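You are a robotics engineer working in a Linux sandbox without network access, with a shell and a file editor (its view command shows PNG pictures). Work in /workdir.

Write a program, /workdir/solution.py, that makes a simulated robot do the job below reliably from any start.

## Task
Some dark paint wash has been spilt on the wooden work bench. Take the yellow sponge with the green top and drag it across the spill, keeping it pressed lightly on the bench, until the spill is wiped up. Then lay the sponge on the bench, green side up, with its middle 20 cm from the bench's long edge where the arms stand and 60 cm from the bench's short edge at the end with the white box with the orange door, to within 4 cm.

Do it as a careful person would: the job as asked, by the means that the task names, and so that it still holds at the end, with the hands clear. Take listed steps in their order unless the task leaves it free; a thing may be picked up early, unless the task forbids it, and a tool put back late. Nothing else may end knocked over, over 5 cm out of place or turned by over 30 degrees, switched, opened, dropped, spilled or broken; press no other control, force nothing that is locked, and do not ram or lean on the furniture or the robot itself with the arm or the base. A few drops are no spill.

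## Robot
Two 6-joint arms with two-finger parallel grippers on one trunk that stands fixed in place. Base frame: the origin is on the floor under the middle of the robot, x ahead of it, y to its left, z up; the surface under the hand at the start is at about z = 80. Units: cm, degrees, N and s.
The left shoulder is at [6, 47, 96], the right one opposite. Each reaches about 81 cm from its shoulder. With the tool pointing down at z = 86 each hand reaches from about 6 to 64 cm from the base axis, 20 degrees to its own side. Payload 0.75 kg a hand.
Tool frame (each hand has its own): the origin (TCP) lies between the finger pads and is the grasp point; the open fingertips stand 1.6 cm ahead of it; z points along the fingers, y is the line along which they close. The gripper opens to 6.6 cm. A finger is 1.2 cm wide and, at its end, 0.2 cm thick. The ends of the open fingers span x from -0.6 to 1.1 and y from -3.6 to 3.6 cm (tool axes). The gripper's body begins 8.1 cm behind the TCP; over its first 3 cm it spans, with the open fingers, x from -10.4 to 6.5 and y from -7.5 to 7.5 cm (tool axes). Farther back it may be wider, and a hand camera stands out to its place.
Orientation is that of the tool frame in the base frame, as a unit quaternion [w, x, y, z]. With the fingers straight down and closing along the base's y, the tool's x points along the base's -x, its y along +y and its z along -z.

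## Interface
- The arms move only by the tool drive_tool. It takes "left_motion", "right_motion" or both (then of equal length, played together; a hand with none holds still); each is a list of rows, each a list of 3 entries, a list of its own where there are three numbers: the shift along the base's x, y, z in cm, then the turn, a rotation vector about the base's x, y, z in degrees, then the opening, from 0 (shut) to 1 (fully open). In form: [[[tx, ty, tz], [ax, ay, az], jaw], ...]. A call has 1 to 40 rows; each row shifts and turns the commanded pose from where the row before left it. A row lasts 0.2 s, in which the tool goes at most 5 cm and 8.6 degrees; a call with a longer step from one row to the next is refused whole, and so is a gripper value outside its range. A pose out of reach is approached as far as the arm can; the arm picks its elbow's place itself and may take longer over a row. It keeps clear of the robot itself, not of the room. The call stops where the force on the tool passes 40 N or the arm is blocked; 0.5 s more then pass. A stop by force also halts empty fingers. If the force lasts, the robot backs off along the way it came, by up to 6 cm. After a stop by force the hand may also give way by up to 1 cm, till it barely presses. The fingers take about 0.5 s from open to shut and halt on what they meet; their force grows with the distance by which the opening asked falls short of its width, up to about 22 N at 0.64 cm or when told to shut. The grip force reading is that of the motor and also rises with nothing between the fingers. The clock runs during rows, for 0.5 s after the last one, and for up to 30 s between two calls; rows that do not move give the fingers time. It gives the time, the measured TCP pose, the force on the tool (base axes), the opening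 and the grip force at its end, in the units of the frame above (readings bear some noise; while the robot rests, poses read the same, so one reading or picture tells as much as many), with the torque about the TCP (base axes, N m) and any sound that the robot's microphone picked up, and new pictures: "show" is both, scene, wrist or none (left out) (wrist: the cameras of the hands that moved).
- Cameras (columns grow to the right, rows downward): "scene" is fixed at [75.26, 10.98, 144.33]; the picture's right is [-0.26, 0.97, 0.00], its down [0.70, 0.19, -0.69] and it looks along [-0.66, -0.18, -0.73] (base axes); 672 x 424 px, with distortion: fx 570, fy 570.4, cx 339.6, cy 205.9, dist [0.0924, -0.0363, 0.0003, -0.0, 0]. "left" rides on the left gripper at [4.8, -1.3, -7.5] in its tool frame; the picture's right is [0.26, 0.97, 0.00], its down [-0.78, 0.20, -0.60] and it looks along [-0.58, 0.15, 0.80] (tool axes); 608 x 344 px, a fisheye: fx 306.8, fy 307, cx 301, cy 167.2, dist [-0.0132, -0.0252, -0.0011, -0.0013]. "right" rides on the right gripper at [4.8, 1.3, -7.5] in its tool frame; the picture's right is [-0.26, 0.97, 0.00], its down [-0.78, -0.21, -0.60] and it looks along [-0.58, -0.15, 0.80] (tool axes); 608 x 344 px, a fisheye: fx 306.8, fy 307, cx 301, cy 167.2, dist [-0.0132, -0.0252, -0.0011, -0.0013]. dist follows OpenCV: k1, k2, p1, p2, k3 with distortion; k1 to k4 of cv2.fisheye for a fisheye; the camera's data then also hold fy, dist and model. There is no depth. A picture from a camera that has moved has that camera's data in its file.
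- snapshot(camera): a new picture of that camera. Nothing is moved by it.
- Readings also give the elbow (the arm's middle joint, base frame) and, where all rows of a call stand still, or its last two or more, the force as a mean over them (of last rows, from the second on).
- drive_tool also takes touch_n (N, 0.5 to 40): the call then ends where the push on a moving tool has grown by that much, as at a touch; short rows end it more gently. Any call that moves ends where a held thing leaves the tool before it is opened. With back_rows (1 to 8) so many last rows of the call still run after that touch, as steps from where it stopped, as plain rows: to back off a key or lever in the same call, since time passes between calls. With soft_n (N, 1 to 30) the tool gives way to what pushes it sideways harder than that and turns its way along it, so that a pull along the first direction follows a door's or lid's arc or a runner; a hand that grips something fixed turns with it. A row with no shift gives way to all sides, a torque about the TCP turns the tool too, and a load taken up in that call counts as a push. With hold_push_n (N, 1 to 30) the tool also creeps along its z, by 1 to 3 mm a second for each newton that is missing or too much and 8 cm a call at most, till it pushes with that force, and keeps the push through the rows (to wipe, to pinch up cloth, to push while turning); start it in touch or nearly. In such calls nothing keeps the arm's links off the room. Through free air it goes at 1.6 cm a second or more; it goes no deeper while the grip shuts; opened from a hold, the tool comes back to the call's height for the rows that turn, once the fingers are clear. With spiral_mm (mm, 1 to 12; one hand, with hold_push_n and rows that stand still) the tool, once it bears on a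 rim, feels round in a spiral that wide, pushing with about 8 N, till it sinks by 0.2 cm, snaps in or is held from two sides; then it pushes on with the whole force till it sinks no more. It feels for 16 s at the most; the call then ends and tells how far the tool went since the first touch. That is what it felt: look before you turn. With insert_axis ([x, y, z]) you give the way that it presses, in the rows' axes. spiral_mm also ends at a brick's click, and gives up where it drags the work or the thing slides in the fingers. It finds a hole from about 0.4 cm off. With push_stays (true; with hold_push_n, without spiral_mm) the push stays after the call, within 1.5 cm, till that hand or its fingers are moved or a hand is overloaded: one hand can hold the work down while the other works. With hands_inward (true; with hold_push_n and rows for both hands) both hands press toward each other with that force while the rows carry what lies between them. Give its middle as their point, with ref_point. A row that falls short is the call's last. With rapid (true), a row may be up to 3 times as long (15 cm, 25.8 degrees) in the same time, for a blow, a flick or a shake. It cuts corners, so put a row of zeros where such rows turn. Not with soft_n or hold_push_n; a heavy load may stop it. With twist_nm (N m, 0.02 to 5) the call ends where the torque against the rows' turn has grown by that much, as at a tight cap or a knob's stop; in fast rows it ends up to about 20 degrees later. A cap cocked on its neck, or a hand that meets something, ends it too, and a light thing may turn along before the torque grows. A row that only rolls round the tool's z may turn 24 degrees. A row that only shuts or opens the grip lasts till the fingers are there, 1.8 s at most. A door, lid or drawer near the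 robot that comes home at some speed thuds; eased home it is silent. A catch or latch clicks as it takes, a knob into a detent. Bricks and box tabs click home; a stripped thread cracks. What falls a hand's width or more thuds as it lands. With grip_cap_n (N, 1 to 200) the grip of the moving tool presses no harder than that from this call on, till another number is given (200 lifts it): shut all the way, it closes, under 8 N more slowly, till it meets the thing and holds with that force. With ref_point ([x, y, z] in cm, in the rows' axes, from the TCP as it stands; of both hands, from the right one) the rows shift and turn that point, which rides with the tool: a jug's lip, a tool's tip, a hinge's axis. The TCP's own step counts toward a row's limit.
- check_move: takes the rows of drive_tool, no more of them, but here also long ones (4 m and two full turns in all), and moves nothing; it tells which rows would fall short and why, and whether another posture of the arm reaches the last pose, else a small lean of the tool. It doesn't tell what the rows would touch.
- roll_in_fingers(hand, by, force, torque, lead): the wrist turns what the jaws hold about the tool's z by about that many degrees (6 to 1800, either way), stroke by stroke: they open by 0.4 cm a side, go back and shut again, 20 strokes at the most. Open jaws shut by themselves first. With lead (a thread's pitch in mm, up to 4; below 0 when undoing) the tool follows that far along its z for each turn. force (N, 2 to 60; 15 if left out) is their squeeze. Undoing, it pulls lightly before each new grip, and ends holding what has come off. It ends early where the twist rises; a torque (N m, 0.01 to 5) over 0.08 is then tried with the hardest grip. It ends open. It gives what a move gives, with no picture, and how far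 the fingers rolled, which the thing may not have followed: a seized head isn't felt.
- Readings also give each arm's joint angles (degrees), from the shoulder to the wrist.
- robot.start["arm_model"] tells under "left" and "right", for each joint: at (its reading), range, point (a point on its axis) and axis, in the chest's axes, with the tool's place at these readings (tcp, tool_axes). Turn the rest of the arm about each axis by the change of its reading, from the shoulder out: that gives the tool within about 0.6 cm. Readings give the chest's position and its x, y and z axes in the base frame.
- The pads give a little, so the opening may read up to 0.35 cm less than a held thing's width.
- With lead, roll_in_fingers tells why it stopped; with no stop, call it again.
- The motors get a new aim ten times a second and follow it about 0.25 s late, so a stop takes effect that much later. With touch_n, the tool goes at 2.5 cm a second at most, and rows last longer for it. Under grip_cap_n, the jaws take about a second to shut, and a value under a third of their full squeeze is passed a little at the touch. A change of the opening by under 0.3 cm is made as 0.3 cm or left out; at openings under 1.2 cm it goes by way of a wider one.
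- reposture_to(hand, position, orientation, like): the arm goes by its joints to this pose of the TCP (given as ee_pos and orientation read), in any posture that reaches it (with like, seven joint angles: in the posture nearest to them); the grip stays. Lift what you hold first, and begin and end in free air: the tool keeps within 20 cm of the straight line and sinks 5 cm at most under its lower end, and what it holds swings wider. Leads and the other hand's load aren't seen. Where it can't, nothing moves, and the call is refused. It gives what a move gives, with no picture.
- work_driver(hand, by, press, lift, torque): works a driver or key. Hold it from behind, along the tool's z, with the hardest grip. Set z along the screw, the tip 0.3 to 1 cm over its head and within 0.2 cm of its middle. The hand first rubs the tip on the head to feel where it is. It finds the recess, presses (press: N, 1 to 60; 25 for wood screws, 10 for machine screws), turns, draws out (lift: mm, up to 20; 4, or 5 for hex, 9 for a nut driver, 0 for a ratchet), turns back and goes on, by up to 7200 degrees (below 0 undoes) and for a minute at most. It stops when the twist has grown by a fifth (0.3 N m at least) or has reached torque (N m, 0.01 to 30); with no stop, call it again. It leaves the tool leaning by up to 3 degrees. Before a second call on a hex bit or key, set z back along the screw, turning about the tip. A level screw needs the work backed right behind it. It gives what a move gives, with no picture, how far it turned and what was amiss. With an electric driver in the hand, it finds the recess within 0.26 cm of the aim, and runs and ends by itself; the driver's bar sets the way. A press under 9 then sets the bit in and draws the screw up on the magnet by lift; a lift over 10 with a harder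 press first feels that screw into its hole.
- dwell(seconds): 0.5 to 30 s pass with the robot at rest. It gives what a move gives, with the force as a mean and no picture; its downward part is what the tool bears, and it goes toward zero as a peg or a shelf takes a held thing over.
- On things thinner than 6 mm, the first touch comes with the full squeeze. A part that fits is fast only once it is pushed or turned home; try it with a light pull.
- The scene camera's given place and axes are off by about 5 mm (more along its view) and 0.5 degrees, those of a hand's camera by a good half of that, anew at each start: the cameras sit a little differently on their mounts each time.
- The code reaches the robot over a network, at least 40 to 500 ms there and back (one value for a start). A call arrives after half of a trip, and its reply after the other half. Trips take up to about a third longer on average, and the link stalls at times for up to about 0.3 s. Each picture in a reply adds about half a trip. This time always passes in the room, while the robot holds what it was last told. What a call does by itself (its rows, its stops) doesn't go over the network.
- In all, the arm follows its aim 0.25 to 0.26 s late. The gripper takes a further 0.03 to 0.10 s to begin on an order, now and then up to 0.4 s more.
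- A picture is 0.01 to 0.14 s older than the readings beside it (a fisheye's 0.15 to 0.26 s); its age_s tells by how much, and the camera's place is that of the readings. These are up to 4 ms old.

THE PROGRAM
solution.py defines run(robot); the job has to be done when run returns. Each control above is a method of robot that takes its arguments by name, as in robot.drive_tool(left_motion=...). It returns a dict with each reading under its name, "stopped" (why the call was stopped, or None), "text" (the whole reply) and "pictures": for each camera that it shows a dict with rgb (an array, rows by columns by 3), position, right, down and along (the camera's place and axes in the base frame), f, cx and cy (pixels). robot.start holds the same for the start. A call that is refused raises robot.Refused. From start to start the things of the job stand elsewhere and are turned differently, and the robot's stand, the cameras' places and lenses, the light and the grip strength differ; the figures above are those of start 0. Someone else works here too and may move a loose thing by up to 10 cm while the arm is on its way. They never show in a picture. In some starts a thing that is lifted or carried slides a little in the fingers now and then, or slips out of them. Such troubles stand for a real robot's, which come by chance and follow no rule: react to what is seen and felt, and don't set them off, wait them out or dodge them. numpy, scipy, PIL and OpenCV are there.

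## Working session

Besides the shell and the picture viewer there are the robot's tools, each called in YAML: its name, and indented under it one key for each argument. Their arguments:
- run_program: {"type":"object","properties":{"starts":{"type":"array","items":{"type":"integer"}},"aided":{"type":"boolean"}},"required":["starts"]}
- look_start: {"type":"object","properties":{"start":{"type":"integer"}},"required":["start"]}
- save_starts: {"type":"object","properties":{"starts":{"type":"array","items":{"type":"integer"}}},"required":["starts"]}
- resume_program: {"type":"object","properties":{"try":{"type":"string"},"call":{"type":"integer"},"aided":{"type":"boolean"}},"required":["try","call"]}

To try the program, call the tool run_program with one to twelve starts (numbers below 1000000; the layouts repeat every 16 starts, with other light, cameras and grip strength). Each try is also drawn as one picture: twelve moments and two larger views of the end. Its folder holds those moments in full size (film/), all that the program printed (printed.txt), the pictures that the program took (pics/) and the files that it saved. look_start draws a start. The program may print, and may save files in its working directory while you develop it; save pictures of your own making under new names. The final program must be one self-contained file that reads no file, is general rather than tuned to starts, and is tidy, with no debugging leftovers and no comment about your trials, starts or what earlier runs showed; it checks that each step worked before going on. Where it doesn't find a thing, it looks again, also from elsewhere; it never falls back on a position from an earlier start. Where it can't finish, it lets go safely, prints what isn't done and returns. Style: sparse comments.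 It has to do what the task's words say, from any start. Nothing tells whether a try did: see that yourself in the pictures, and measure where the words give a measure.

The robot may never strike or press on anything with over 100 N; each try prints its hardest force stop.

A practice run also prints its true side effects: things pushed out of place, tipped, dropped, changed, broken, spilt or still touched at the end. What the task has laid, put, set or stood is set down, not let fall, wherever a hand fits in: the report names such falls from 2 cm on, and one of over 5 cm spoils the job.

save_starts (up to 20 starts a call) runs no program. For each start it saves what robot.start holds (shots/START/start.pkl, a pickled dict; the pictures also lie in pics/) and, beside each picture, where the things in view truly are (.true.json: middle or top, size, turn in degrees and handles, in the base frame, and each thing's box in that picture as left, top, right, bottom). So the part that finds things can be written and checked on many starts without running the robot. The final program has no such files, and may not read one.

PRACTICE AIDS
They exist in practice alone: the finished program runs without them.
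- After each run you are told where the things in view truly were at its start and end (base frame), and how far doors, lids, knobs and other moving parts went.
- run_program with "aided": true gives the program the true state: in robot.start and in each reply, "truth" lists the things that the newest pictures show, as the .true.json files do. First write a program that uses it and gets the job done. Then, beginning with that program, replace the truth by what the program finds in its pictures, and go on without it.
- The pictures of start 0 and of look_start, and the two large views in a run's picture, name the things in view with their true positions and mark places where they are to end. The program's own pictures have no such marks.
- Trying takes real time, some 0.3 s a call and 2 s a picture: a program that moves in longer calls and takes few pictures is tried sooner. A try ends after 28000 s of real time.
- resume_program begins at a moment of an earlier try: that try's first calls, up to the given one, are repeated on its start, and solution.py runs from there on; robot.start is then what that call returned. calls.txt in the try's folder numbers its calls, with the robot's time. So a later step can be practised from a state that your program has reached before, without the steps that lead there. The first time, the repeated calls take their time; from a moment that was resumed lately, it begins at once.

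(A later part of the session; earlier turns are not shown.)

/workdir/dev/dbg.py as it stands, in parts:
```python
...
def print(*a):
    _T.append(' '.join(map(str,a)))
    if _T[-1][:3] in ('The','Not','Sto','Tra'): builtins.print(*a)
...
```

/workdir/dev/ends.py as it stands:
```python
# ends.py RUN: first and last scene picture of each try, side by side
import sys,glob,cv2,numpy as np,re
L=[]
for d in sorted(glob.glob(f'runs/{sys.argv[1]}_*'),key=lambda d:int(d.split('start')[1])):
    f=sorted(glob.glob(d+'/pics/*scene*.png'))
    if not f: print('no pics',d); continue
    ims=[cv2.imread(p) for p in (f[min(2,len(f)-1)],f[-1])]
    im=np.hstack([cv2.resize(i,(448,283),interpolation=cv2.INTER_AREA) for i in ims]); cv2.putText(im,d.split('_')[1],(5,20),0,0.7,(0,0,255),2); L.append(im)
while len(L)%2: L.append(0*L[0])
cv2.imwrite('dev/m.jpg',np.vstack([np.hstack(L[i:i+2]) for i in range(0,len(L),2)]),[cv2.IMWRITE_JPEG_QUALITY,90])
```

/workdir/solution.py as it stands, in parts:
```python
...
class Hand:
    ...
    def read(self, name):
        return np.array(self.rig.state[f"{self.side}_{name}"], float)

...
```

run_program:
  starts: [4011,4013,4014,4015,73200,73201,73202,73203,500004,500005,500007,500008]

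```text
start 4011: the program ran to its end; ended at 98 s after 78 calls; force stops 0; side effects: none; picture: runs/025_start4011/film.png
truly, at the start (base frame, cm): sponge middle [29.4, 13.6, 81.6], turned -8.0 degrees; bench front strip top [35.0, 65.0, 80.0], turned -90.0 degrees; white brick panel middle [54.5, -1.0, 80.5], turned -88.0 degrees; grey brick panel middle [55.0, -14.5, 80.5], turned -93.0 degrees; miniature log middle [54.1, 11.2, 80.7], turned -90.0 degrees; miniature log middle [53.2, 12.9, 80.7], turned -90.0 degrees; log dish middle [53.5, 13.5, 80.7], turned -90.0 degrees; miniature log middle [53.8, 14.8, 80.7], turned -90.0 degrees; miniature log middle [52.9, 16.0, 80.7], turned -90.0 degrees; miniature cushion middle [51.0, 22.5, 80.4], turned -86.0 degrees; stirring stick middle [52.5, -31.0, 80.1], turned -84.0 degrees; blue glue brush middle [58.1, -26.8, 80.4], turned -92.0 degrees; plywood floor panel middle [66.5, -4.0, 80.4], turned -89.0 degrees; miniature cushion middle [53.8, 26.6, 80.4], turned -55.0 degrees; red paint brush middle [61.4, -26.3, 80.4], turned -86.0 degrees; miniature cushion middle [50.4, 32.4, 80.4], turned -122.0 degrees
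truly, at the end (base frame, cm): sponge middle [40.7, 9.0, 81.6], turned -51.0 degrees; bench front strip top [35.0, 65.0, 80.0], turned -90.0 degrees; miniature cushion middle [50.4, 32.4, 80.4], turned -122.0 degrees; stirring stick middle [52.5, -31.0, 80.1], turned -84.0 degrees; miniature cushion middle [53.2, 35.8, 80.4], turned -78.0 degrees; mixing cup middle [55.0, -44.0, 82.5], turned -90.0 degrees; miniature cushion middle [51.0, 22.5, 80.4], turned -86.0 degrees; miniature cushion middle [53.8, 26.6, 80.4], turned -55.0 degrees; miniature potted palm middle [58.0, 30.0, 81.1], turned -70.0 degrees; blue glue brush middle [58.1, -26.8, 80.4], turned -92.0 degrees; miniature book middle [58.0, 24.0, 80.2], turned -105.0 degrees; miniature log middle [52.9, 16.0, 80.7], turned -90.0 degrees; miniature console table middle [64.0, 35.0, 81.8], turned -88.0 degrees; red paint brush middle [61.4, -26.3, 80.4], turned -86.0 degrees; miniature log middle [53.8, 14.8, 80.7], turned -90.0 degrees; miniature book middle [58.6, 21.3, 80.2], turned -80.0 degrees
The spill is wiped up.
The sponge lies at its place.

start 4013: the program ran to its end; ended at 105 s after 75 calls; force stops 0; side effects: none; picture: runs/025_start4013/film.png
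truly, at the start (base frame, cm): sponge middle [36.6, 12.4, 81.6], turned -44.0 degrees; bench front strip top [35.0, 65.0, 80.0], turned -90.0 degrees; miniature cushion middle [51.0, 22.5, 80.4], turned -86.0 degrees; miniature log middle [52.9, 16.0, 80.7], turned -90.0 degrees; grey brick panel middle [55.0, -14.5, 80.5], turned -93.0 degrees; miniature log middle [53.8, 14.8, 80.7], turned -90.0 degrees; white brick panel middle [54.5, -1.0, 80.5], turned -88.0 degrees; miniature log middle [53.2, 12.9, 80.7], turned -90.0 degrees; miniature cushion middle [50.4, 32.4, 80.4], turned -122.0 degrees; miniature cushion middle [53.8, 26.6, 80.4], turned -55.0 degrees; log dish middle [53.5, 13.5, 80.7], turned -90.0 degrees; miniature log middle [54.1, 11.2, 80.7], turned -90.0 degrees; miniature book middle [58.0, 18.6, 80.2], turned -55.0 degrees; miniature book middle [58.0, 24.0, 80.2], turned -105.0 degrees; miniature book middle [58.6, 21.3, 80.2], turned -80.0 degrees; miniature potted palm middle [58.0, 30.0, 81.1], turned -70.0 degrees
truly, at the end (base frame, cm): sponge middle [41.8, 9.2, 81.6], turned -50.0 degrees; miniature cushion middle [50.4, 32.4, 80.4], turned -122.0 degrees; stirring stick middle [52.5, -31.0, 80.1], turned -84.0 degrees; mixing cup middle [55.0, -44.0, 82.5], turned -90.0 degrees; miniature cushion middle [51.0, 22.5, 80.4], turned -86.0 degrees; miniature cushion middle [53.8, 26.6, 80.4], turned -55.0 degrees; blue glue brush middle [58.1, -26.8, 80.4], turned -92.0 degrees; miniature log middle [52.9, 16.0, 80.7], turned -90.0 degrees; miniature book middle [58.0, 24.0, 80.2], turned -105.0 degrees; miniature log middle [53.8, 14.8, 80.7], turned -90.0 degrees; red paint brush middle [61.4, -26.3, 80.4], turned -86.0 degrees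; miniature book middle [58.6, 21.3, 80.2], turned -80.0 degrees; grey brick panel middle [55.0, -14.5, 80.5], turned -93.0 degrees; log dish middle [53.5, 13.5, 80.7], turned -90.0 degrees; miniature log middle [53.2, 12.9, 80.7], turned -90.0 degrees; miniature book middle [58.0, 18.6, 80.2], turned -55.0 degrees
The spill is wiped up.
The sponge lies at its place.

start 4014: the program ran to its end; ended at 92 s after 75 calls; force stops 0; side effects: none; picture: runs/025_start4014/film.png
truly, at the start (base frame, cm): sponge middle [44.0, 10.3, 81.6], turned -164.0 degrees; bench front strip top [35.0, 65.0, 80.0], turned -90.0 degrees; miniature cushion middle [51.0, 22.5, 80.4], turned -86.0 degrees; miniature log middle [52.9, 16.0, 80.7], turned -90.0 degrees; miniature log middle [53.2, 12.9, 80.7], turned -90.0 degrees; miniature log middle [53.8, 14.8, 80.7], turned -90.0 degrees; log dish middle [53.5, 13.5, 80.7], turned -90.0 degrees; miniature log middle [54.1, 11.2, 80.7], turned -90.0 degrees; white brick panel middle [54.5, -1.0, 80.5], turned -88.0 degrees; miniature cushion middle [50.4, 32.4, 80.4], turned -122.0 degrees; miniature cushion middle [53.8, 26.6, 80.4], turned -55.0 degrees; grey brick panel middle [55.0, -14.5, 80.5], turned -93.0 degrees; miniature book middle [58.0, 18.6, 80.2], turned -55.0 degrees; miniature book middle [58.0, 24.0, 80.2], turned -105.0 degrees; miniature book middle [58.6, 21.3, 80.2], turned -80.0 degrees; miniature cushion middle [53.2, 35.8, 80.4], turned -78.0 degrees
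truly, at the end (base frame, cm): sponge middle [41.9, 10.4, 81.6], turned 136.0 degrees; miniature cushion middle [50.4, 32.4, 80.4], turned -122.0 degrees; stirring stick middle [52.5, -31.0, 80.1], turned -84.0 degrees; miniature cushion middle [53.2, 35.8, 80.4], turned -78.0 degrees; mixing cup middle [55.0, -44.0, 82.5], turned -90.0 degrees; miniature cushion middle [51.0, 22.5, 80.4], turned -86.0 degrees; miniature cushion middle [53.8, 26.6, 80.4], turned -55.0 degrees; miniature potted palm middle [58.0, 30.0, 81.1], turned -70.0 degrees; blue glue brush middle [58.1, -26.8, 80.4], turned -92.0 degrees; miniature log middle [52.9, 16.0, 80.7], turned -90.0 degrees; miniature book middle [58.0, 24.0, 80.2], turned -105.0 degrees; miniature console table middle [64.0, 35.0, 81.8], turned -88.0 degrees; miniature log middle [53.8, 14.8, 80.7], turned -90.0 degrees; red paint brush middle [61.4, -26.3, 80.4], turned -86.0 degrees; miniature book middle [58.6, 21.3, 80.2], turned -80.0 degrees; grey brick panel middle [55.0, -14.5, 80.5], turned -93.0 degrees
The spill is wiped up.
The sponge lies at its place.

start 4015: the program ran to its end; ended at 112 s after 78 calls; force stops 0; side effects: none; picture: runs/025_start4015/film.png
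truly, at the start (base frame, cm): sponge middle [34.5, 11.6, 81.6], turned -10.0 degrees; bench front strip top [35.0, 65.0, 80.0], turned -90.0 degrees; miniature cushion middle [51.0, 22.5, 80.4], turned -86.0 degrees; white brick panel middle [54.5, -1.0, 80.5], turned -88.0 degrees; miniature log middle [52.9, 16.0, 80.7], turned -90.0 degrees; grey brick panel middle [55.0, -14.5, 80.5], turned -93.0 degrees; miniature log middle [53.2, 12.9, 80.7], turned -90.0 degrees; miniature log middle [53.8, 14.8, 80.7], turned -90.0 degrees; log dish middle [53.5, 13.5, 80.7], turned -90.0 degrees; miniature log middle [54.1, 11.2, 80.7], turned -90.0 degrees; miniature cushion middle [50.4, 32.4, 80.4], turned -122.0 degrees; miniature cushion middle [53.8, 26.6, 80.4], turned -55.0 degrees; miniature book middle [58.0, 18.6, 80.2], turned -55.0 degrees; miniature book middle [58.0, 24.0, 80.2], turned -105.0 degrees; miniature book middle [58.6, 21.3, 80.2], turned -80.0 degrees; miniature cushion middle [53.2, 35.8, 80.4], turned -78.0 degrees
truly, at the end (base frame, cm): sponge middle [42.6, 9.0, 81.6], turned -48.0 degrees; miniature cushion middle [50.4, 32.4, 80.4], turned -122.0 degrees; stirring stick middle [52.5, -31.0, 80.1], turned -84.0 degrees; miniature cushion middle [53.2, 35.8, 80.4], turned -78.0 degrees; mixing cup middle [55.0, -44.0, 82.5], turned -90.0 degrees; miniature cushion middle [51.0, 22.5, 80.4], turned -86.0 degrees; miniature cushion middle [53.8, 26.6, 80.4], turned -55.0 degrees; blue glue brush middle [58.1, -26.8, 80.4], turned -92.0 degrees; miniature book middle [58.0, 24.0, 80.2], turned -105.0 degrees; miniature log middle [52.9, 16.0, 80.7], turned -90.0 degrees; miniature console table middle [64.0, 35.0, 81.8], turned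 -88.0 degrees; red paint brush middle [61.4, -26.3, 80.4], turned -86.0 degrees; miniature log middle [53.8, 14.8, 80.7], turned -90.0 degrees; grey brick panel middle [55.0, -14.5, 80.5], turned -93.0 degrees; miniature book middle [58.6, 21.3, 80.2], turned -80.0 degrees; log dish middle [53.5, 13.5, 80.7], turned -90.0 degrees
The spill is wiped up.
The sponge lies at its place.

start 73200: the program ran to its end; ended at 109 s after 76 calls; force stops 0; side effects: none; picture: runs/025_start73200/film.png
truly, at the start (base frame, cm): sponge middle [39.5, 5.1, 81.6], turned 42.0 degrees; bench front strip top [35.0, 60.0, 80.0], turned -90.0 degrees; miniature cushion middle [51.0, 17.5, 80.4], turned -86.0 degrees; miniature log middle [52.9, 11.0, 80.7], turned -90.0 degrees; miniature log middle [53.2, 7.9, 80.7], turned -90.0 degrees; miniature log middle [53.8, 9.8, 80.7], turned -90.0 degrees; log dish middle [53.5, 8.5, 80.7], turned -90.0 degrees; miniature cushion middle [50.4, 27.4, 80.4], turned -122.0 degrees; miniature cushion middle [53.8, 21.6, 80.4], turned -55.0 degrees; miniature log middle [54.1, 6.2, 80.7], turned -90.0 degrees; miniature book middle [58.0, 13.6, 80.2], turned -55.0 degrees; miniature book middle [58.0, 19.0, 80.2], turned -105.0 degrees; miniature book middle [58.6, 16.3, 80.2], turned -80.0 degrees; miniature cushion middle [53.2, 30.8, 80.4], turned -78.0 degrees; miniature potted palm middle [58.0, 25.0, 81.1], turned -70.0 degrees; white brick panel middle [54.5, -6.0, 80.5], turned -88.0 degrees
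truly, at the end (base frame, cm): sponge middle [41.0, 6.5, 81.6], turned 55.0 degrees; miniature cushion middle [50.4, 27.4, 80.4], turned -122.0 degrees; stirring stick middle [52.5, -36.0, 80.1], turned -84.0 degrees; miniature cushion middle [53.2, 30.8, 80.4], turned -78.0 degrees; mixing cup middle [55.0, -49.0, 82.5], turned -90.0 degrees; miniature cushion middle [53.8, 21.6, 80.4], turned -55.0 degrees; miniature cushion middle [51.0, 17.5, 80.4], turned -86.0 degrees; blue glue brush middle [58.1, -31.8, 80.4], turned -92.0 degrees; miniature potted palm middle [58.0, 25.0, 81.1], turned -70.0 degrees; grey brick panel middle [55.0, -19.5, 80.5], turned -93.0 degrees; red paint brush middle [61.4, -31.3, 80.4], turned -86.0 degrees; miniature console table middle [64.0, 30.0, 81.8], turned -88.0 degrees; miniature book middle [58.0, 19.0, 80.2], turned -105.0 degrees; miniature log middle [52.9, 11.0, 80.7], turned -90.0 degrees; brush water jar middle [66.0, -45.0, 84.2], turned -90.0 degrees; miniature book middle [58.6, 16.3, 80.2], turned -80.0 degrees
The spill is wiped up.
The sponge lies at its place.

start 73201: the program ran to its end; ended at 113 s after 78 calls; force stops 0; side effects: none; picture: runs/025_start73201/film.png
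truly, at the start (base frame, cm): sponge middle [44.0, 13.4, 81.6], turned -113.0 degrees; bench front strip top [35.0, 70.0, 80.0], turned -90.0 degrees; miniature cushion middle [50.4, 37.4, 80.4], turned -122.0 degrees; miniature cushion middle [51.0, 27.5, 80.4], turned -86.0 degrees; miniature cushion middle [53.8, 31.6, 80.4], turned -55.0 degrees; miniature cushion middle [53.2, 40.8, 80.4], turned -78.0 degrees; miniature potted palm middle [58.0, 35.0, 81.1], turned -70.0 degrees; miniature log middle [52.9, 21.0, 80.7], turned -90.0 degrees; miniature book middle [58.0, 29.0, 80.2], turned -105.0 degrees; miniature log middle [53.8, 19.8, 80.7], turned -90.0 degrees; miniature book middle [58.6, 26.3, 80.2], turned -80.0 degrees; log dish middle [53.5, 18.5, 80.7], turned -90.0 degrees; miniature log middle [53.2, 17.9, 80.7], turned -90.0 degrees; miniature console table middle [64.0, 40.0, 81.8], turned -88.0 degrees; miniature log middle [54.1, 16.2, 80.7], turned -90.0 degrees; miniature vase middle [63.5, 28.0, 80.8], turned -90.0 degrees
truly, at the end (base frame, cm): sponge middle [41.9, 15.4, 81.6], turned -36.0 degrees; miniature cushion middle [50.4, 37.4, 80.4], turned -122.0 degrees; mixing cup middle [55.0, -39.0, 82.5], turned -90.0 degrees; miniature cushion middle [51.0, 27.5, 80.4], turned -86.0 degrees; miniature cushion middle [53.8, 31.6, 80.4], turned -55.0 degrees; stirring stick middle [52.5, -26.0, 80.1], turned -84.0 degrees; miniature potted palm middle [58.0, 35.0, 81.1], turned -70.0 degrees; miniature log middle [52.9, 21.0, 80.7], turned -90.0 degrees; miniature book middle [58.0, 29.0, 80.2], turned -105.0 degrees; miniature log middle [53.8, 19.8, 80.7], turned -90.0 degrees; log dish middle [53.5, 18.5, 80.7], turned -90.0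 degrees; miniature log middle [53.2, 17.9, 80.7], turned -90.0 degrees; miniature book middle [58.6, 26.3, 80.2], turned -80.0 degrees; blue glue brush middle [58.1, -21.8, 80.4], turned -92.0 degrees; miniature log middle [54.1, 16.2, 80.7], turned -90.0 degrees; miniature console table middle [64.0, 40.0, 81.8], turned -88.0 degrees
The spill is wiped up.
The sponge lies at its place.

start 73202: the program ran to its end; ended at 99 s after 76 calls; force stops 0; side effects: none; picture: runs/025_start73202/film.png
truly, at the start (base frame, cm): sponge middle [41.4, 17.6, 81.6], turned -86.0 degrees; bench front strip top [35.0, 70.0, 80.0], turned -90.0 degrees; grey brick panel middle [55.0, -9.5, 80.5], turned -93.0 degrees; white brick panel middle [54.5, 4.0, 80.5], turned -88.0 degrees; miniature cushion middle [51.0, 27.5, 80.4], turned -86.0 degrees; miniature log middle [52.9, 21.0, 80.7], turned -90.0 degrees; miniature log middle [53.2, 17.9, 80.7], turned -90.0 degrees; miniature log middle [53.8, 19.8, 80.7], turned -90.0 degrees; log dish middle [53.5, 18.5, 80.7], turned -90.0 degrees; miniature log middle [54.1, 16.2, 80.7], turned -90.0 degrees; miniature cushion middle [53.8, 31.6, 80.4], turned -55.0 degrees; miniature cushion middle [50.4, 37.4, 80.4], turned -122.0 degrees; stirring stick middle [52.5, -26.0, 80.1], turned -84.0 degrees; blue glue brush middle [58.1, -21.8, 80.4], turned -92.0 degrees; miniature book middle [58.0, 23.6, 80.2], turned -55.0 degrees; miniature book middle [58.0, 29.0, 80.2], turned -105.0 degrees
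truly, at the end (base frame, cm): sponge middle [39.3, 15.9, 81.6], turned -44.0 degrees; miniature cushion middle [50.4, 37.4, 80.4], turned -122.0 degrees; mixing cup middle [55.0, -39.0, 82.5], turned -90.0 degrees; miniature cushion middle [51.0, 27.5, 80.4], turned -86.0 degrees; miniature cushion middle [53.2, 40.8, 80.4], turned -78.0 degrees; miniature cushion middle [53.8, 31.6, 80.4], turned -55.0 degrees; stirring stick middle [52.5, -26.0, 80.1], turned -84.0 degrees; miniature potted palm middle [58.0, 35.0, 81.1], turned -70.0 degrees; miniature log middle [52.9, 21.0, 80.7], turned -90.0 degrees; miniature book middle [58.0, 29.0, 80.2], turned -105.0 degrees; miniature log middle [53.8, 19.8, 80.7], turned -90.0 degrees; log dish middle [53.5, 18.5, 80.7], turned -90.0 degrees; miniature log middle [53.2, 17.9, 80.7], turned -90.0 degrees; miniature book middle [58.6, 26.3, 80.2], turned -80.0 degrees; miniature book middle [58.0, 23.6, 80.2], turned -55.0 degrees; blue glue brush middle [58.1, -21.8, 80.4], turned -92.0 degrees
The spill is wiped up.
The sponge lies at its place.

start 73203: the program ran to its end; ended at 121 s after 78 calls; force stops 0; side effects: none; picture: runs/025_start73203/film.png
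truly, at the start (base frame, cm): sponge middle [37.5, 16.8, 81.6], turned -11.0 degrees; bench front strip top [35.0, 65.0, 80.0], turned -90.0 degrees; miniature cushion middle [51.0, 22.5, 80.4], turned -86.0 degrees; miniature log middle [52.9, 16.0, 80.7], turned -90.0 degrees; miniature cushion middle [50.4, 32.4, 80.4], turned -122.0 degrees; miniature cushion middle [53.8, 26.6, 80.4], turned -55.0 degrees; miniature log middle [53.8, 14.8, 80.7], turned -90.0 degrees; log dish middle [53.5, 13.5, 80.7], turned -90.0 degrees; grey brick panel middle [55.0, -14.5, 80.5], turned -93.0 degrees; white brick panel middle [54.5, -1.0, 80.5], turned -88.0 degrees; miniature book middle [58.0, 24.0, 80.2], turned -105.0 degrees; miniature book middle [58.0, 18.6, 80.2], turned -55.0 degrees; miniature cushion middle [53.2, 35.8, 80.4], turned -78.0 degrees; miniature potted palm middle [58.0, 30.0, 81.1], turned -70.0 degrees; miniature book middle [58.6, 21.3, 80.2], turned -80.0 degrees; miniature vase middle [63.5, 23.0, 80.8], turned -90.0 degrees
truly, at the end (base frame, cm): sponge middle [42.0, 8.8, 81.6], turned -49.0 degrees; miniature cushion middle [50.4, 32.4, 80.4], turned -122.0 degrees; stirring stick middle [52.5, -31.0, 80.1], turned -84.0 degrees; mixing cup middle [55.0, -44.0, 82.5], turned -90.0 degrees; miniature cushion middle [51.0, 22.5, 80.4], turned -86.0 degrees; miniature cushion middle [53.8, 26.6, 80.4], turned -55.0 degrees; miniature potted palm middle [58.0, 30.0, 81.1], turned -70.0 degrees; blue glue brush middle [58.1, -26.8, 80.4], turned -92.0 degrees; miniature book middle [58.0, 24.0, 80.2], turned -105.0 degrees; miniature log middle [52.9, 16.0, 80.7], turned -90.0 degrees; miniature console table middle [64.0, 35.0, 81.8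], turned -88.0 degrees; red paint brush middle [61.4, -26.3, 80.4], turned -86.0 degrees; miniature log middle [53.8, 14.8, 80.7], turned -90.0 degrees; miniature book middle [58.6, 21.3, 80.2], turned -80.0 degrees; grey brick panel middle [55.0, -14.5, 80.5], turned -93.0 degrees; log dish middle [53.5, 13.5, 80.7], turned -90.0 degrees
The spill is wiped up.
The sponge lies at its place.

start 500004: the program ran to its end; ended at 119 s after 95 calls; force stops 0; side effects: none; picture: runs/025_start500004/film.png
truly, at the start (base frame, cm): sponge middle [29.6, 5.1, 81.6], turned 39.0 degrees; bench front strip top [35.0, 60.0, 80.0], turned -90.0 degrees; miniature cushion middle [51.0, 17.5, 80.4], turned -86.0 degrees; miniature log middle [52.9, 11.0, 80.7], turned -90.0 degrees; miniature log middle [53.2, 7.9, 80.7], turned -90.0 degrees; log dish middle [53.5, 8.5, 80.7], turned -90.0 degrees; miniature log middle [53.8, 9.8, 80.7], turned -90.0 degrees; miniature log middle [54.1, 6.2, 80.7], turned -90.0 degrees; miniature cushion middle [53.8, 21.6, 80.4], turned -55.0 degrees; miniature cushion middle [50.4, 27.4, 80.4], turned -122.0 degrees; miniature book middle [58.0, 13.6, 80.2], turned -55.0 degrees; miniature book middle [58.6, 16.3, 80.2], turned -80.0 degrees; grey brick panel middle [55.0, -19.5, 80.5], turned -93.0 degrees; miniature book middle [58.0, 19.0, 80.2], turned -105.0 degrees; white brick panel middle [54.5, -6.0, 80.5], turned -88.0 degrees; miniature potted palm middle [58.0, 25.0, 81.1], turned -70.0 degrees
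truly, at the end (base frame, cm): sponge middle [40.5, 6.0, 81.6], turned 59.0 degrees; miniature cushion middle [50.4, 27.4, 80.4], turned -122.0 degrees; stirring stick middle [52.5, -36.0, 80.1], turned -84.0 degrees; miniature cushion middle [53.2, 30.8, 80.4], turned -78.0 degrees; mixing cup middle [55.0, -49.0, 82.5], turned -90.0 degrees; miniature cushion middle [53.8, 21.6, 80.4], turned -55.0 degrees; miniature cushion middle [51.0, 17.5, 80.4], turned -86.0 degrees; blue glue brush middle [58.1, -31.8, 80.4], turned -92.0 degrees; miniature potted palm middle [58.0, 25.0, 81.1], turned -70.0 degrees; grey brick panel middle [55.0, -19.5, 80.5], turned -93.0 degrees; red paint brush middle [61.4, -31.3, 80.4], turned -86.0 degrees; miniature console table middle [64.0, 30.0, 81.8], turned -88.0 degrees; miniature book middle [58.0, 19.0, 80.2], turned -105.0 degrees; miniature log middle [52.9, 11.0, 80.7], turned -90.0 degrees; miniature book middle [58.6, 16.3, 80.2], turned -80.0 degrees; brush water jar middle [66.0, -45.0, 84.2], turned -90.0 degrees
The spill is wiped up.
The sponge lies at its place.

start 500005: the program ran to its end; ended at 135 s after 79 calls; force stops 0; side effects: none; picture: runs/025_start500005/film.png
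truly, at the start (base frame, cm): sponge middle [39.2, 5.1, 81.6], turned 52.0 degrees; bench front strip top [35.0, 65.0, 80.0], turned -90.0 degrees; grey brick panel middle [55.0, -14.5, 80.5], turned -93.0 degrees; stirring stick middle [52.5, -31.0, 80.1], turned -84.0 degrees; blue glue brush middle [58.1, -26.8, 80.4], turned -92.0 degrees; white brick panel middle [54.5, -1.0, 80.5], turned -88.0 degrees; red paint brush middle [61.4, -26.3, 80.4], turned -86.0 degrees; miniature log middle [52.9, 16.0, 80.7], turned -90.0 degrees; miniature cushion middle [51.0, 22.5, 80.4], turned -86.0 degrees; miniature log middle [53.2, 12.9, 80.7], turned -90.0 degrees; log dish middle [53.5, 13.5, 80.7], turned -90.0 degrees; miniature log middle [53.8, 14.8, 80.7], turned -90.0 degrees; miniature log middle [54.1, 11.2, 80.7], turned -90.0 degrees; dark wash pot lid middle [68.6, -21.6, 85.3], turned -90.0 degrees; grey paint pot lid middle [69.5, -15.0, 85.3], turned -90.0 degrees; miniature cushion middle [53.8, 26.6, 80.4], turned -55.0 degrees
truly, at the end (base frame, cm): sponge middle [41.6, 10.5, 81.6], turned 136.0 degrees; stirring stick middle [52.5, -31.0, 80.1], turned -84.0 degrees; mixing cup middle [55.0, -44.0, 82.5], turned -90.0 degrees; miniature cushion middle [51.0, 22.5, 80.4], turned -86.0 degrees; miniature cushion middle [53.8, 26.6, 80.4], turned -55.0 degrees; miniature potted palm middle [58.0, 30.0, 81.1], turned -70.0 degrees; blue glue brush middle [58.1, -26.8, 80.4], turned -92.0 degrees; miniature log middle [52.9, 16.0, 80.7], turned -90.0 degrees; miniature book middle [58.0, 24.0, 80.2], turned -105.0 degrees; miniature console table middle [64.0, 35.0, 81.8], turned -88.0 degrees; red paint brush middle [61.4, -26.3, 80.4],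 turned -86.0 degrees; miniature log middle [53.8, 14.8, 80.7], turned -90.0 degrees; miniature book middle [58.6, 21.3, 80.2], turned -80.0 degrees; grey brick panel middle [55.0, -14.5, 80.5], turned -93.0 degrees; log dish middle [53.5, 13.5, 80.7], turned -90.0 degrees; miniature log middle [53.2, 12.9, 80.7], turned -90.0 degrees
truly, parts that move: curing box door turns from 0 (shut) to 115 (open) degrees: 0 at the start, 0 to 0 on the way, 0 at the end
The spill is wiped up.
The sponge lies at its place.

start 500007: the program ran to its end; ended at 150 s after 128 calls; force stops 0; side effects: none; picture: runs/025_start500007/film.png
truly, at the start (base frame, cm): sponge middle [30.7, -1.0, 81.6], turned 15.0 degrees; bench front strip top [40.0, 60.0, 80.0], turned -90.0 degrees; grey brick panel middle [60.0, -19.5, 80.5], turned -93.0 degrees; white brick panel middle [59.5, -6.0, 80.5], turned -88.0 degrees; miniature cushion middle [56.0, 17.5, 80.4], turned -86.0 degrees; miniature log middle [57.9, 11.0, 80.7], turned -90.0 degrees; miniature log middle [58.2, 7.9, 80.7], turned -90.0 degrees; log dish middle [58.5, 8.5, 80.7], turned -90.0 degrees; miniature log middle [58.8, 9.8, 80.7], turned -90.0 degrees; miniature log middle [59.1, 6.2, 80.7], turned -90.0 degrees; miniature cushion middle [55.4, 27.4, 80.4], turned -122.0 degrees; stirring stick middle [57.5, -36.0, 80.1], turned -84.0 degrees; miniature cushion middle [58.8, 21.6, 80.4], turned -55.0 degrees; blue glue brush middle [63.1, -31.8, 80.4], turned -92.0 degrees; miniature book middle [63.0, 13.6, 80.2], turned -55.0 degrees; miniature book middle [63.6, 16.3, 80.2], turned -80.0 degrees
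truly, at the end (base frame, cm): sponge middle [46.4, 4.6, 81.6], turned 50.0 degrees; miniature cushion middle [55.4, 27.4, 80.4], turned -122.0 degrees; stirring stick middle [57.5, -36.0, 80.1], turned -84.0 degrees; miniature cushion middle [58.2, 30.8, 80.4], turned -78.0 degrees; mixing cup middle [60.0, -49.0, 82.5], turned -90.0 degrees; miniature cushion middle [56.0, 17.5, 80.4], turned -86.0 degrees; miniature cushion middle [58.8, 21.6, 80.4], turned -55.0 degrees; blue glue brush middle [63.1, -31.8, 80.4], turned -92.0 degrees; grey brick panel middle [60.0, -19.5, 80.5], turned -93.0 degrees; miniature potted palm middle [63.0, 25.0, 81.1], turned -70.0 degrees; red paint brush middle [66.4, -31.3, 80.4], turned -86.0 degrees; miniature book middle [63.0, 19.0, 80.2], turned -105.0 degrees; miniature log middle [57.9, 11.0, 80.7], turned -90.0 degrees; miniature console table middle [69.0, 30.0, 81.8], turned -88.0 degrees
The spill is wiped up.
The sponge lies at its place.

start 500008: the program ran to its end; ended at 103 s after 81 calls; force stops 0; side effects: none; picture: runs/025_start500008/film.png
truly, at the start (base frame, cm): sponge middle [45.3, 21.7, 81.6], turned 99.0 degrees; bench front strip top [40.0, 70.0, 80.0], turned -90.0 degrees; miniature cushion middle [56.0, 27.5, 80.4], turned -86.0 degrees; miniature log middle [57.9, 21.0, 80.7], turned -90.0 degrees; miniature log middle [58.8, 19.8, 80.7], turned -90.0 degrees; miniature log middle [58.2, 17.9, 80.7], turned -90.0 degrees; log dish middle [58.5, 18.5, 80.7], turned -90.0 degrees; miniature cushion middle [55.4, 37.4, 80.4], turned -122.0 degrees; miniature cushion middle [58.8, 31.6, 80.4], turned -55.0 degrees; miniature log middle [59.1, 16.2, 80.7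], turned -90.0 degrees; white brick panel middle [59.5, 4.0, 80.5], turned -88.0 degrees; grey brick panel middle [60.0, -9.5, 80.5], turned -93.0 degrees; miniature book middle [63.0, 23.6, 80.2], turned -55.0 degrees; miniature book middle [63.0, 29.0, 80.2], turned -105.0 degrees; miniature book middle [63.6, 26.3, 80.2], turned -80.0 degrees; miniature cushion middle [58.2, 40.8, 80.4], turned -78.0 degrees
truly, at the end (base frame, cm): sponge middle [47.3, 15.0, 81.6], turned 146.0 degrees; miniature cushion middle [55.4, 37.4, 80.4], turned -122.0 degrees; miniature cushion middle [56.0, 27.5, 80.4], turned -86.0 degrees; mixing cup middle [60.0, -39.0, 82.5], turned -90.0 degrees; stirring stick middle [57.5, -26.0, 80.1], turned -84.0 degrees; miniature cushion middle [58.8, 31.6, 80.4], turned -55.0 degrees; miniature log middle [57.9, 21.0, 80.7], turned -90.0 degrees; miniature potted palm middle [63.0, 35.0, 81.1], turned -70.0 degrees; miniature log middle [58.8, 19.8, 80.7], turned -90.0 degrees; miniature log middle [58.2, 17.9, 80.7], turned -90.0 degrees; log dish middle [58.5, 18.5, 80.7], turned -90.0 degrees; miniature book middle [63.0, 29.0, 80.2], turned -105.0 degrees; miniature book middle [63.6, 26.3, 80.2], turned -80.0 degrees; blue glue brush middle [63.1, -21.8, 80.4], turned -92.0 degrees; miniature log middle [59.1, 16.2, 80.7], turned -90.0 degrees; miniature book middle [63.0, 23.6, 80.2], turned -55.0 degrees
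The spill is wiped up.
The sponge lies at its place.
```

```bash
cd /workdir; python dev/ends.py 025; python -c "
import cv2; im=cv2.imread('dev/m.jpg'); cv2.imwrite('dev/m.jpg',cv2.resize(im,None,fx=0.8,fy=0.8,interpolation=cv2.INTER_AREA))"; for d in runs/02[45]_*; do echo -n "${d#runs/}: "; ls $d/pics/*.png | sed 's/.*_//; s/.png//' | cut -c1 | tr -d '\n'; echo; done
```

```text
024_start208: lrsrrsssrrrrrrrrslrrrs
024_start209: lrsrrssslllllllsrllls
024_start210: lrsrrssslllllllsrllls
024_start211: lrsrrssslllllllllsrllls
024_start212: lrsrrssrsrrrrrrrrslrrrs
024_start213: lrsrrssslllllllsrllls
024_start214: lrsrrssslllllllsrllls
024_start215: lrsrrsssrrrrrrrslrrrs
024_start216: lrsrrssrslllllllllllsrllls
024_start217: lrsrrssslllllllsrllls
024_start218: lrsrrsssrrrrrrrslrrrs
024_start220: lrsrrssslllsllllllllsrllls
025_start4011: lrsrrssslllllllsrllls
025_start4013: lrsrrsssllllllllsrllls
025_start4014: lrsrrssslllllllsrllls
025_start4015: lrsrrsssllllllllsrllls
025_start500004: lrsrrsssrrrrrrrrrrrslrrrs
025_start500005: lrsrrssslllllllsrllls
025_start500007: lrsrrsssrrrrrrrsrrrrrrrrrsrrrrrrrslrrrs
025_start500008: lrsrrsssllllllllllsrllls
025_start73200: lrsrrsssrrrrrrrrslrrrs
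025_start73201: lrsrrssslllllllsrllls
025_start73202: lrsrrssslllllllsrllls
025_start73203: lrsrrsssllllllllsrllls
```

View /workdir/dev/m.jpg

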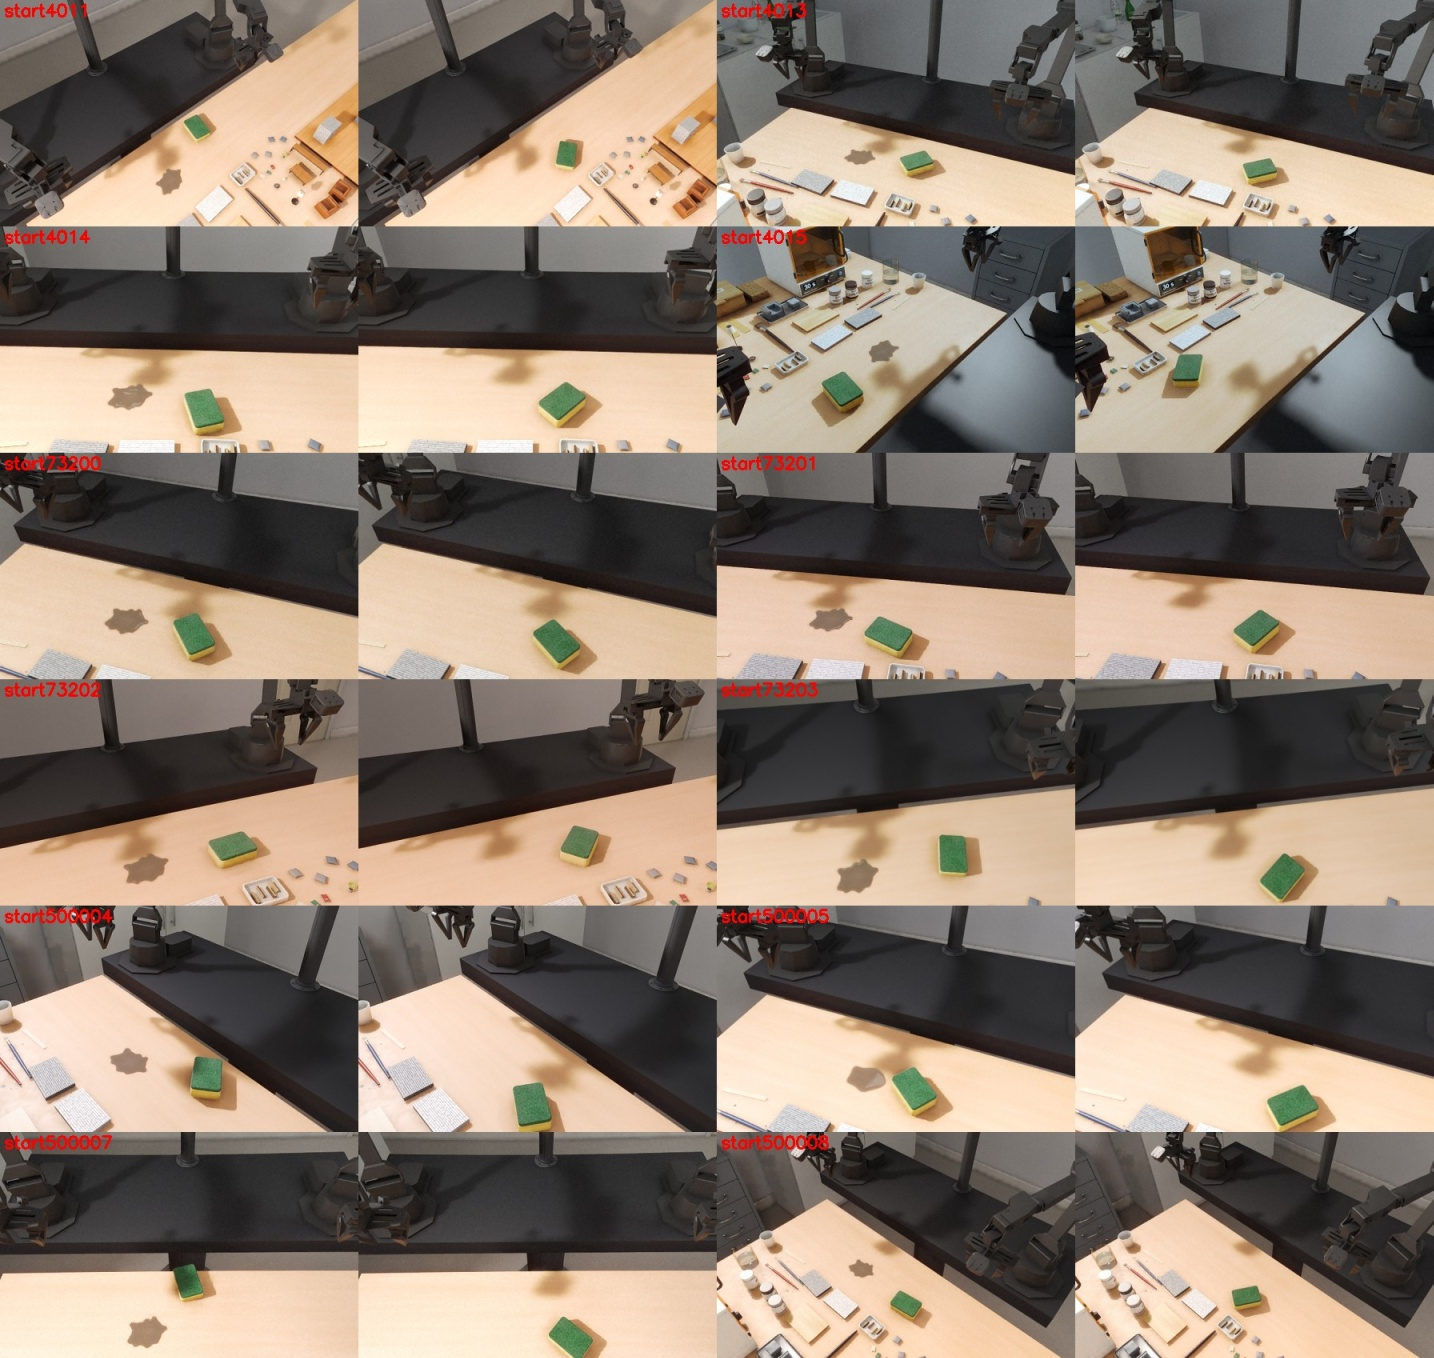

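View /workdir/runs/025_start500007/film.png

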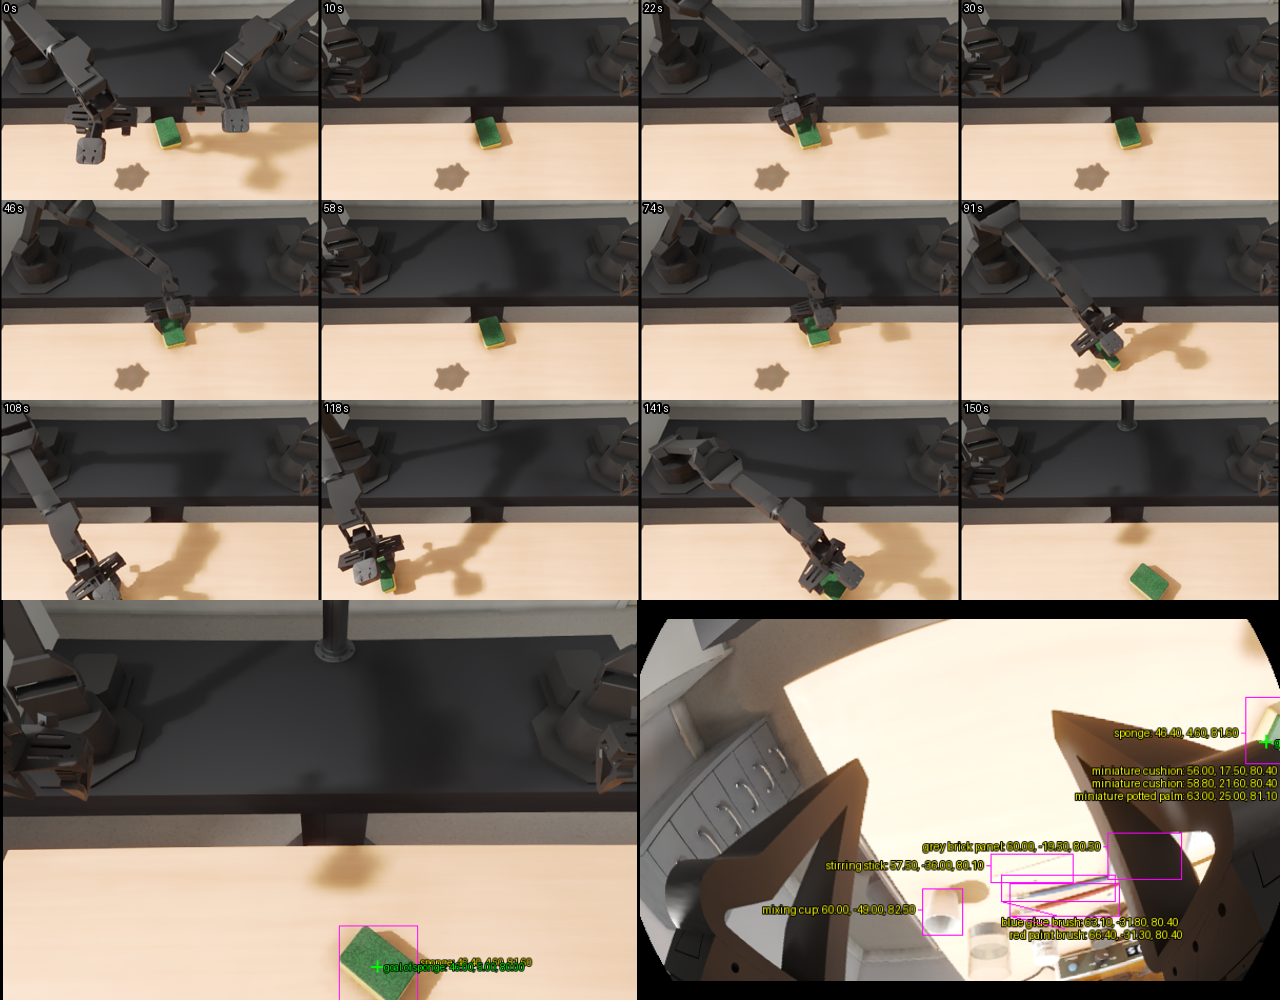

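```bash
cd /workdir && cmp solution.py dev/sol_v2.py && echo same && wc -l solution.py && python3 -c "import ast;ast.parse(open('solution.py').read());print('parses')" && grep -n "open(\|np.load\|pickle\|imread\|imwrite\|truth" solution.py; grep -n "#" solution.py | head -40
```

```text
same
853 solution.py
parses
10:GOAL = (20.0, 60.0)  # from the bench's long edge and from its short edge
20:# In tool axes: the corner of an open finger that its camera sees, the point of it that touches, and the wrist.
289:        # Shade on the wood is darker but redder, so it hardly shows in twice red less blue.
523:            # Upward corrections would pile up in the sticking joints and then throw the finger over the sponge.
573:            # Lifting leaves the command well above the hand, which would float up to it on the way.
664:        # A hand's camera is true only close to its fingers, so the short edge is measured from right over it.
736:            # The arm holds its height best going outward; the middle of the free strip is the safest way to nudge.
```

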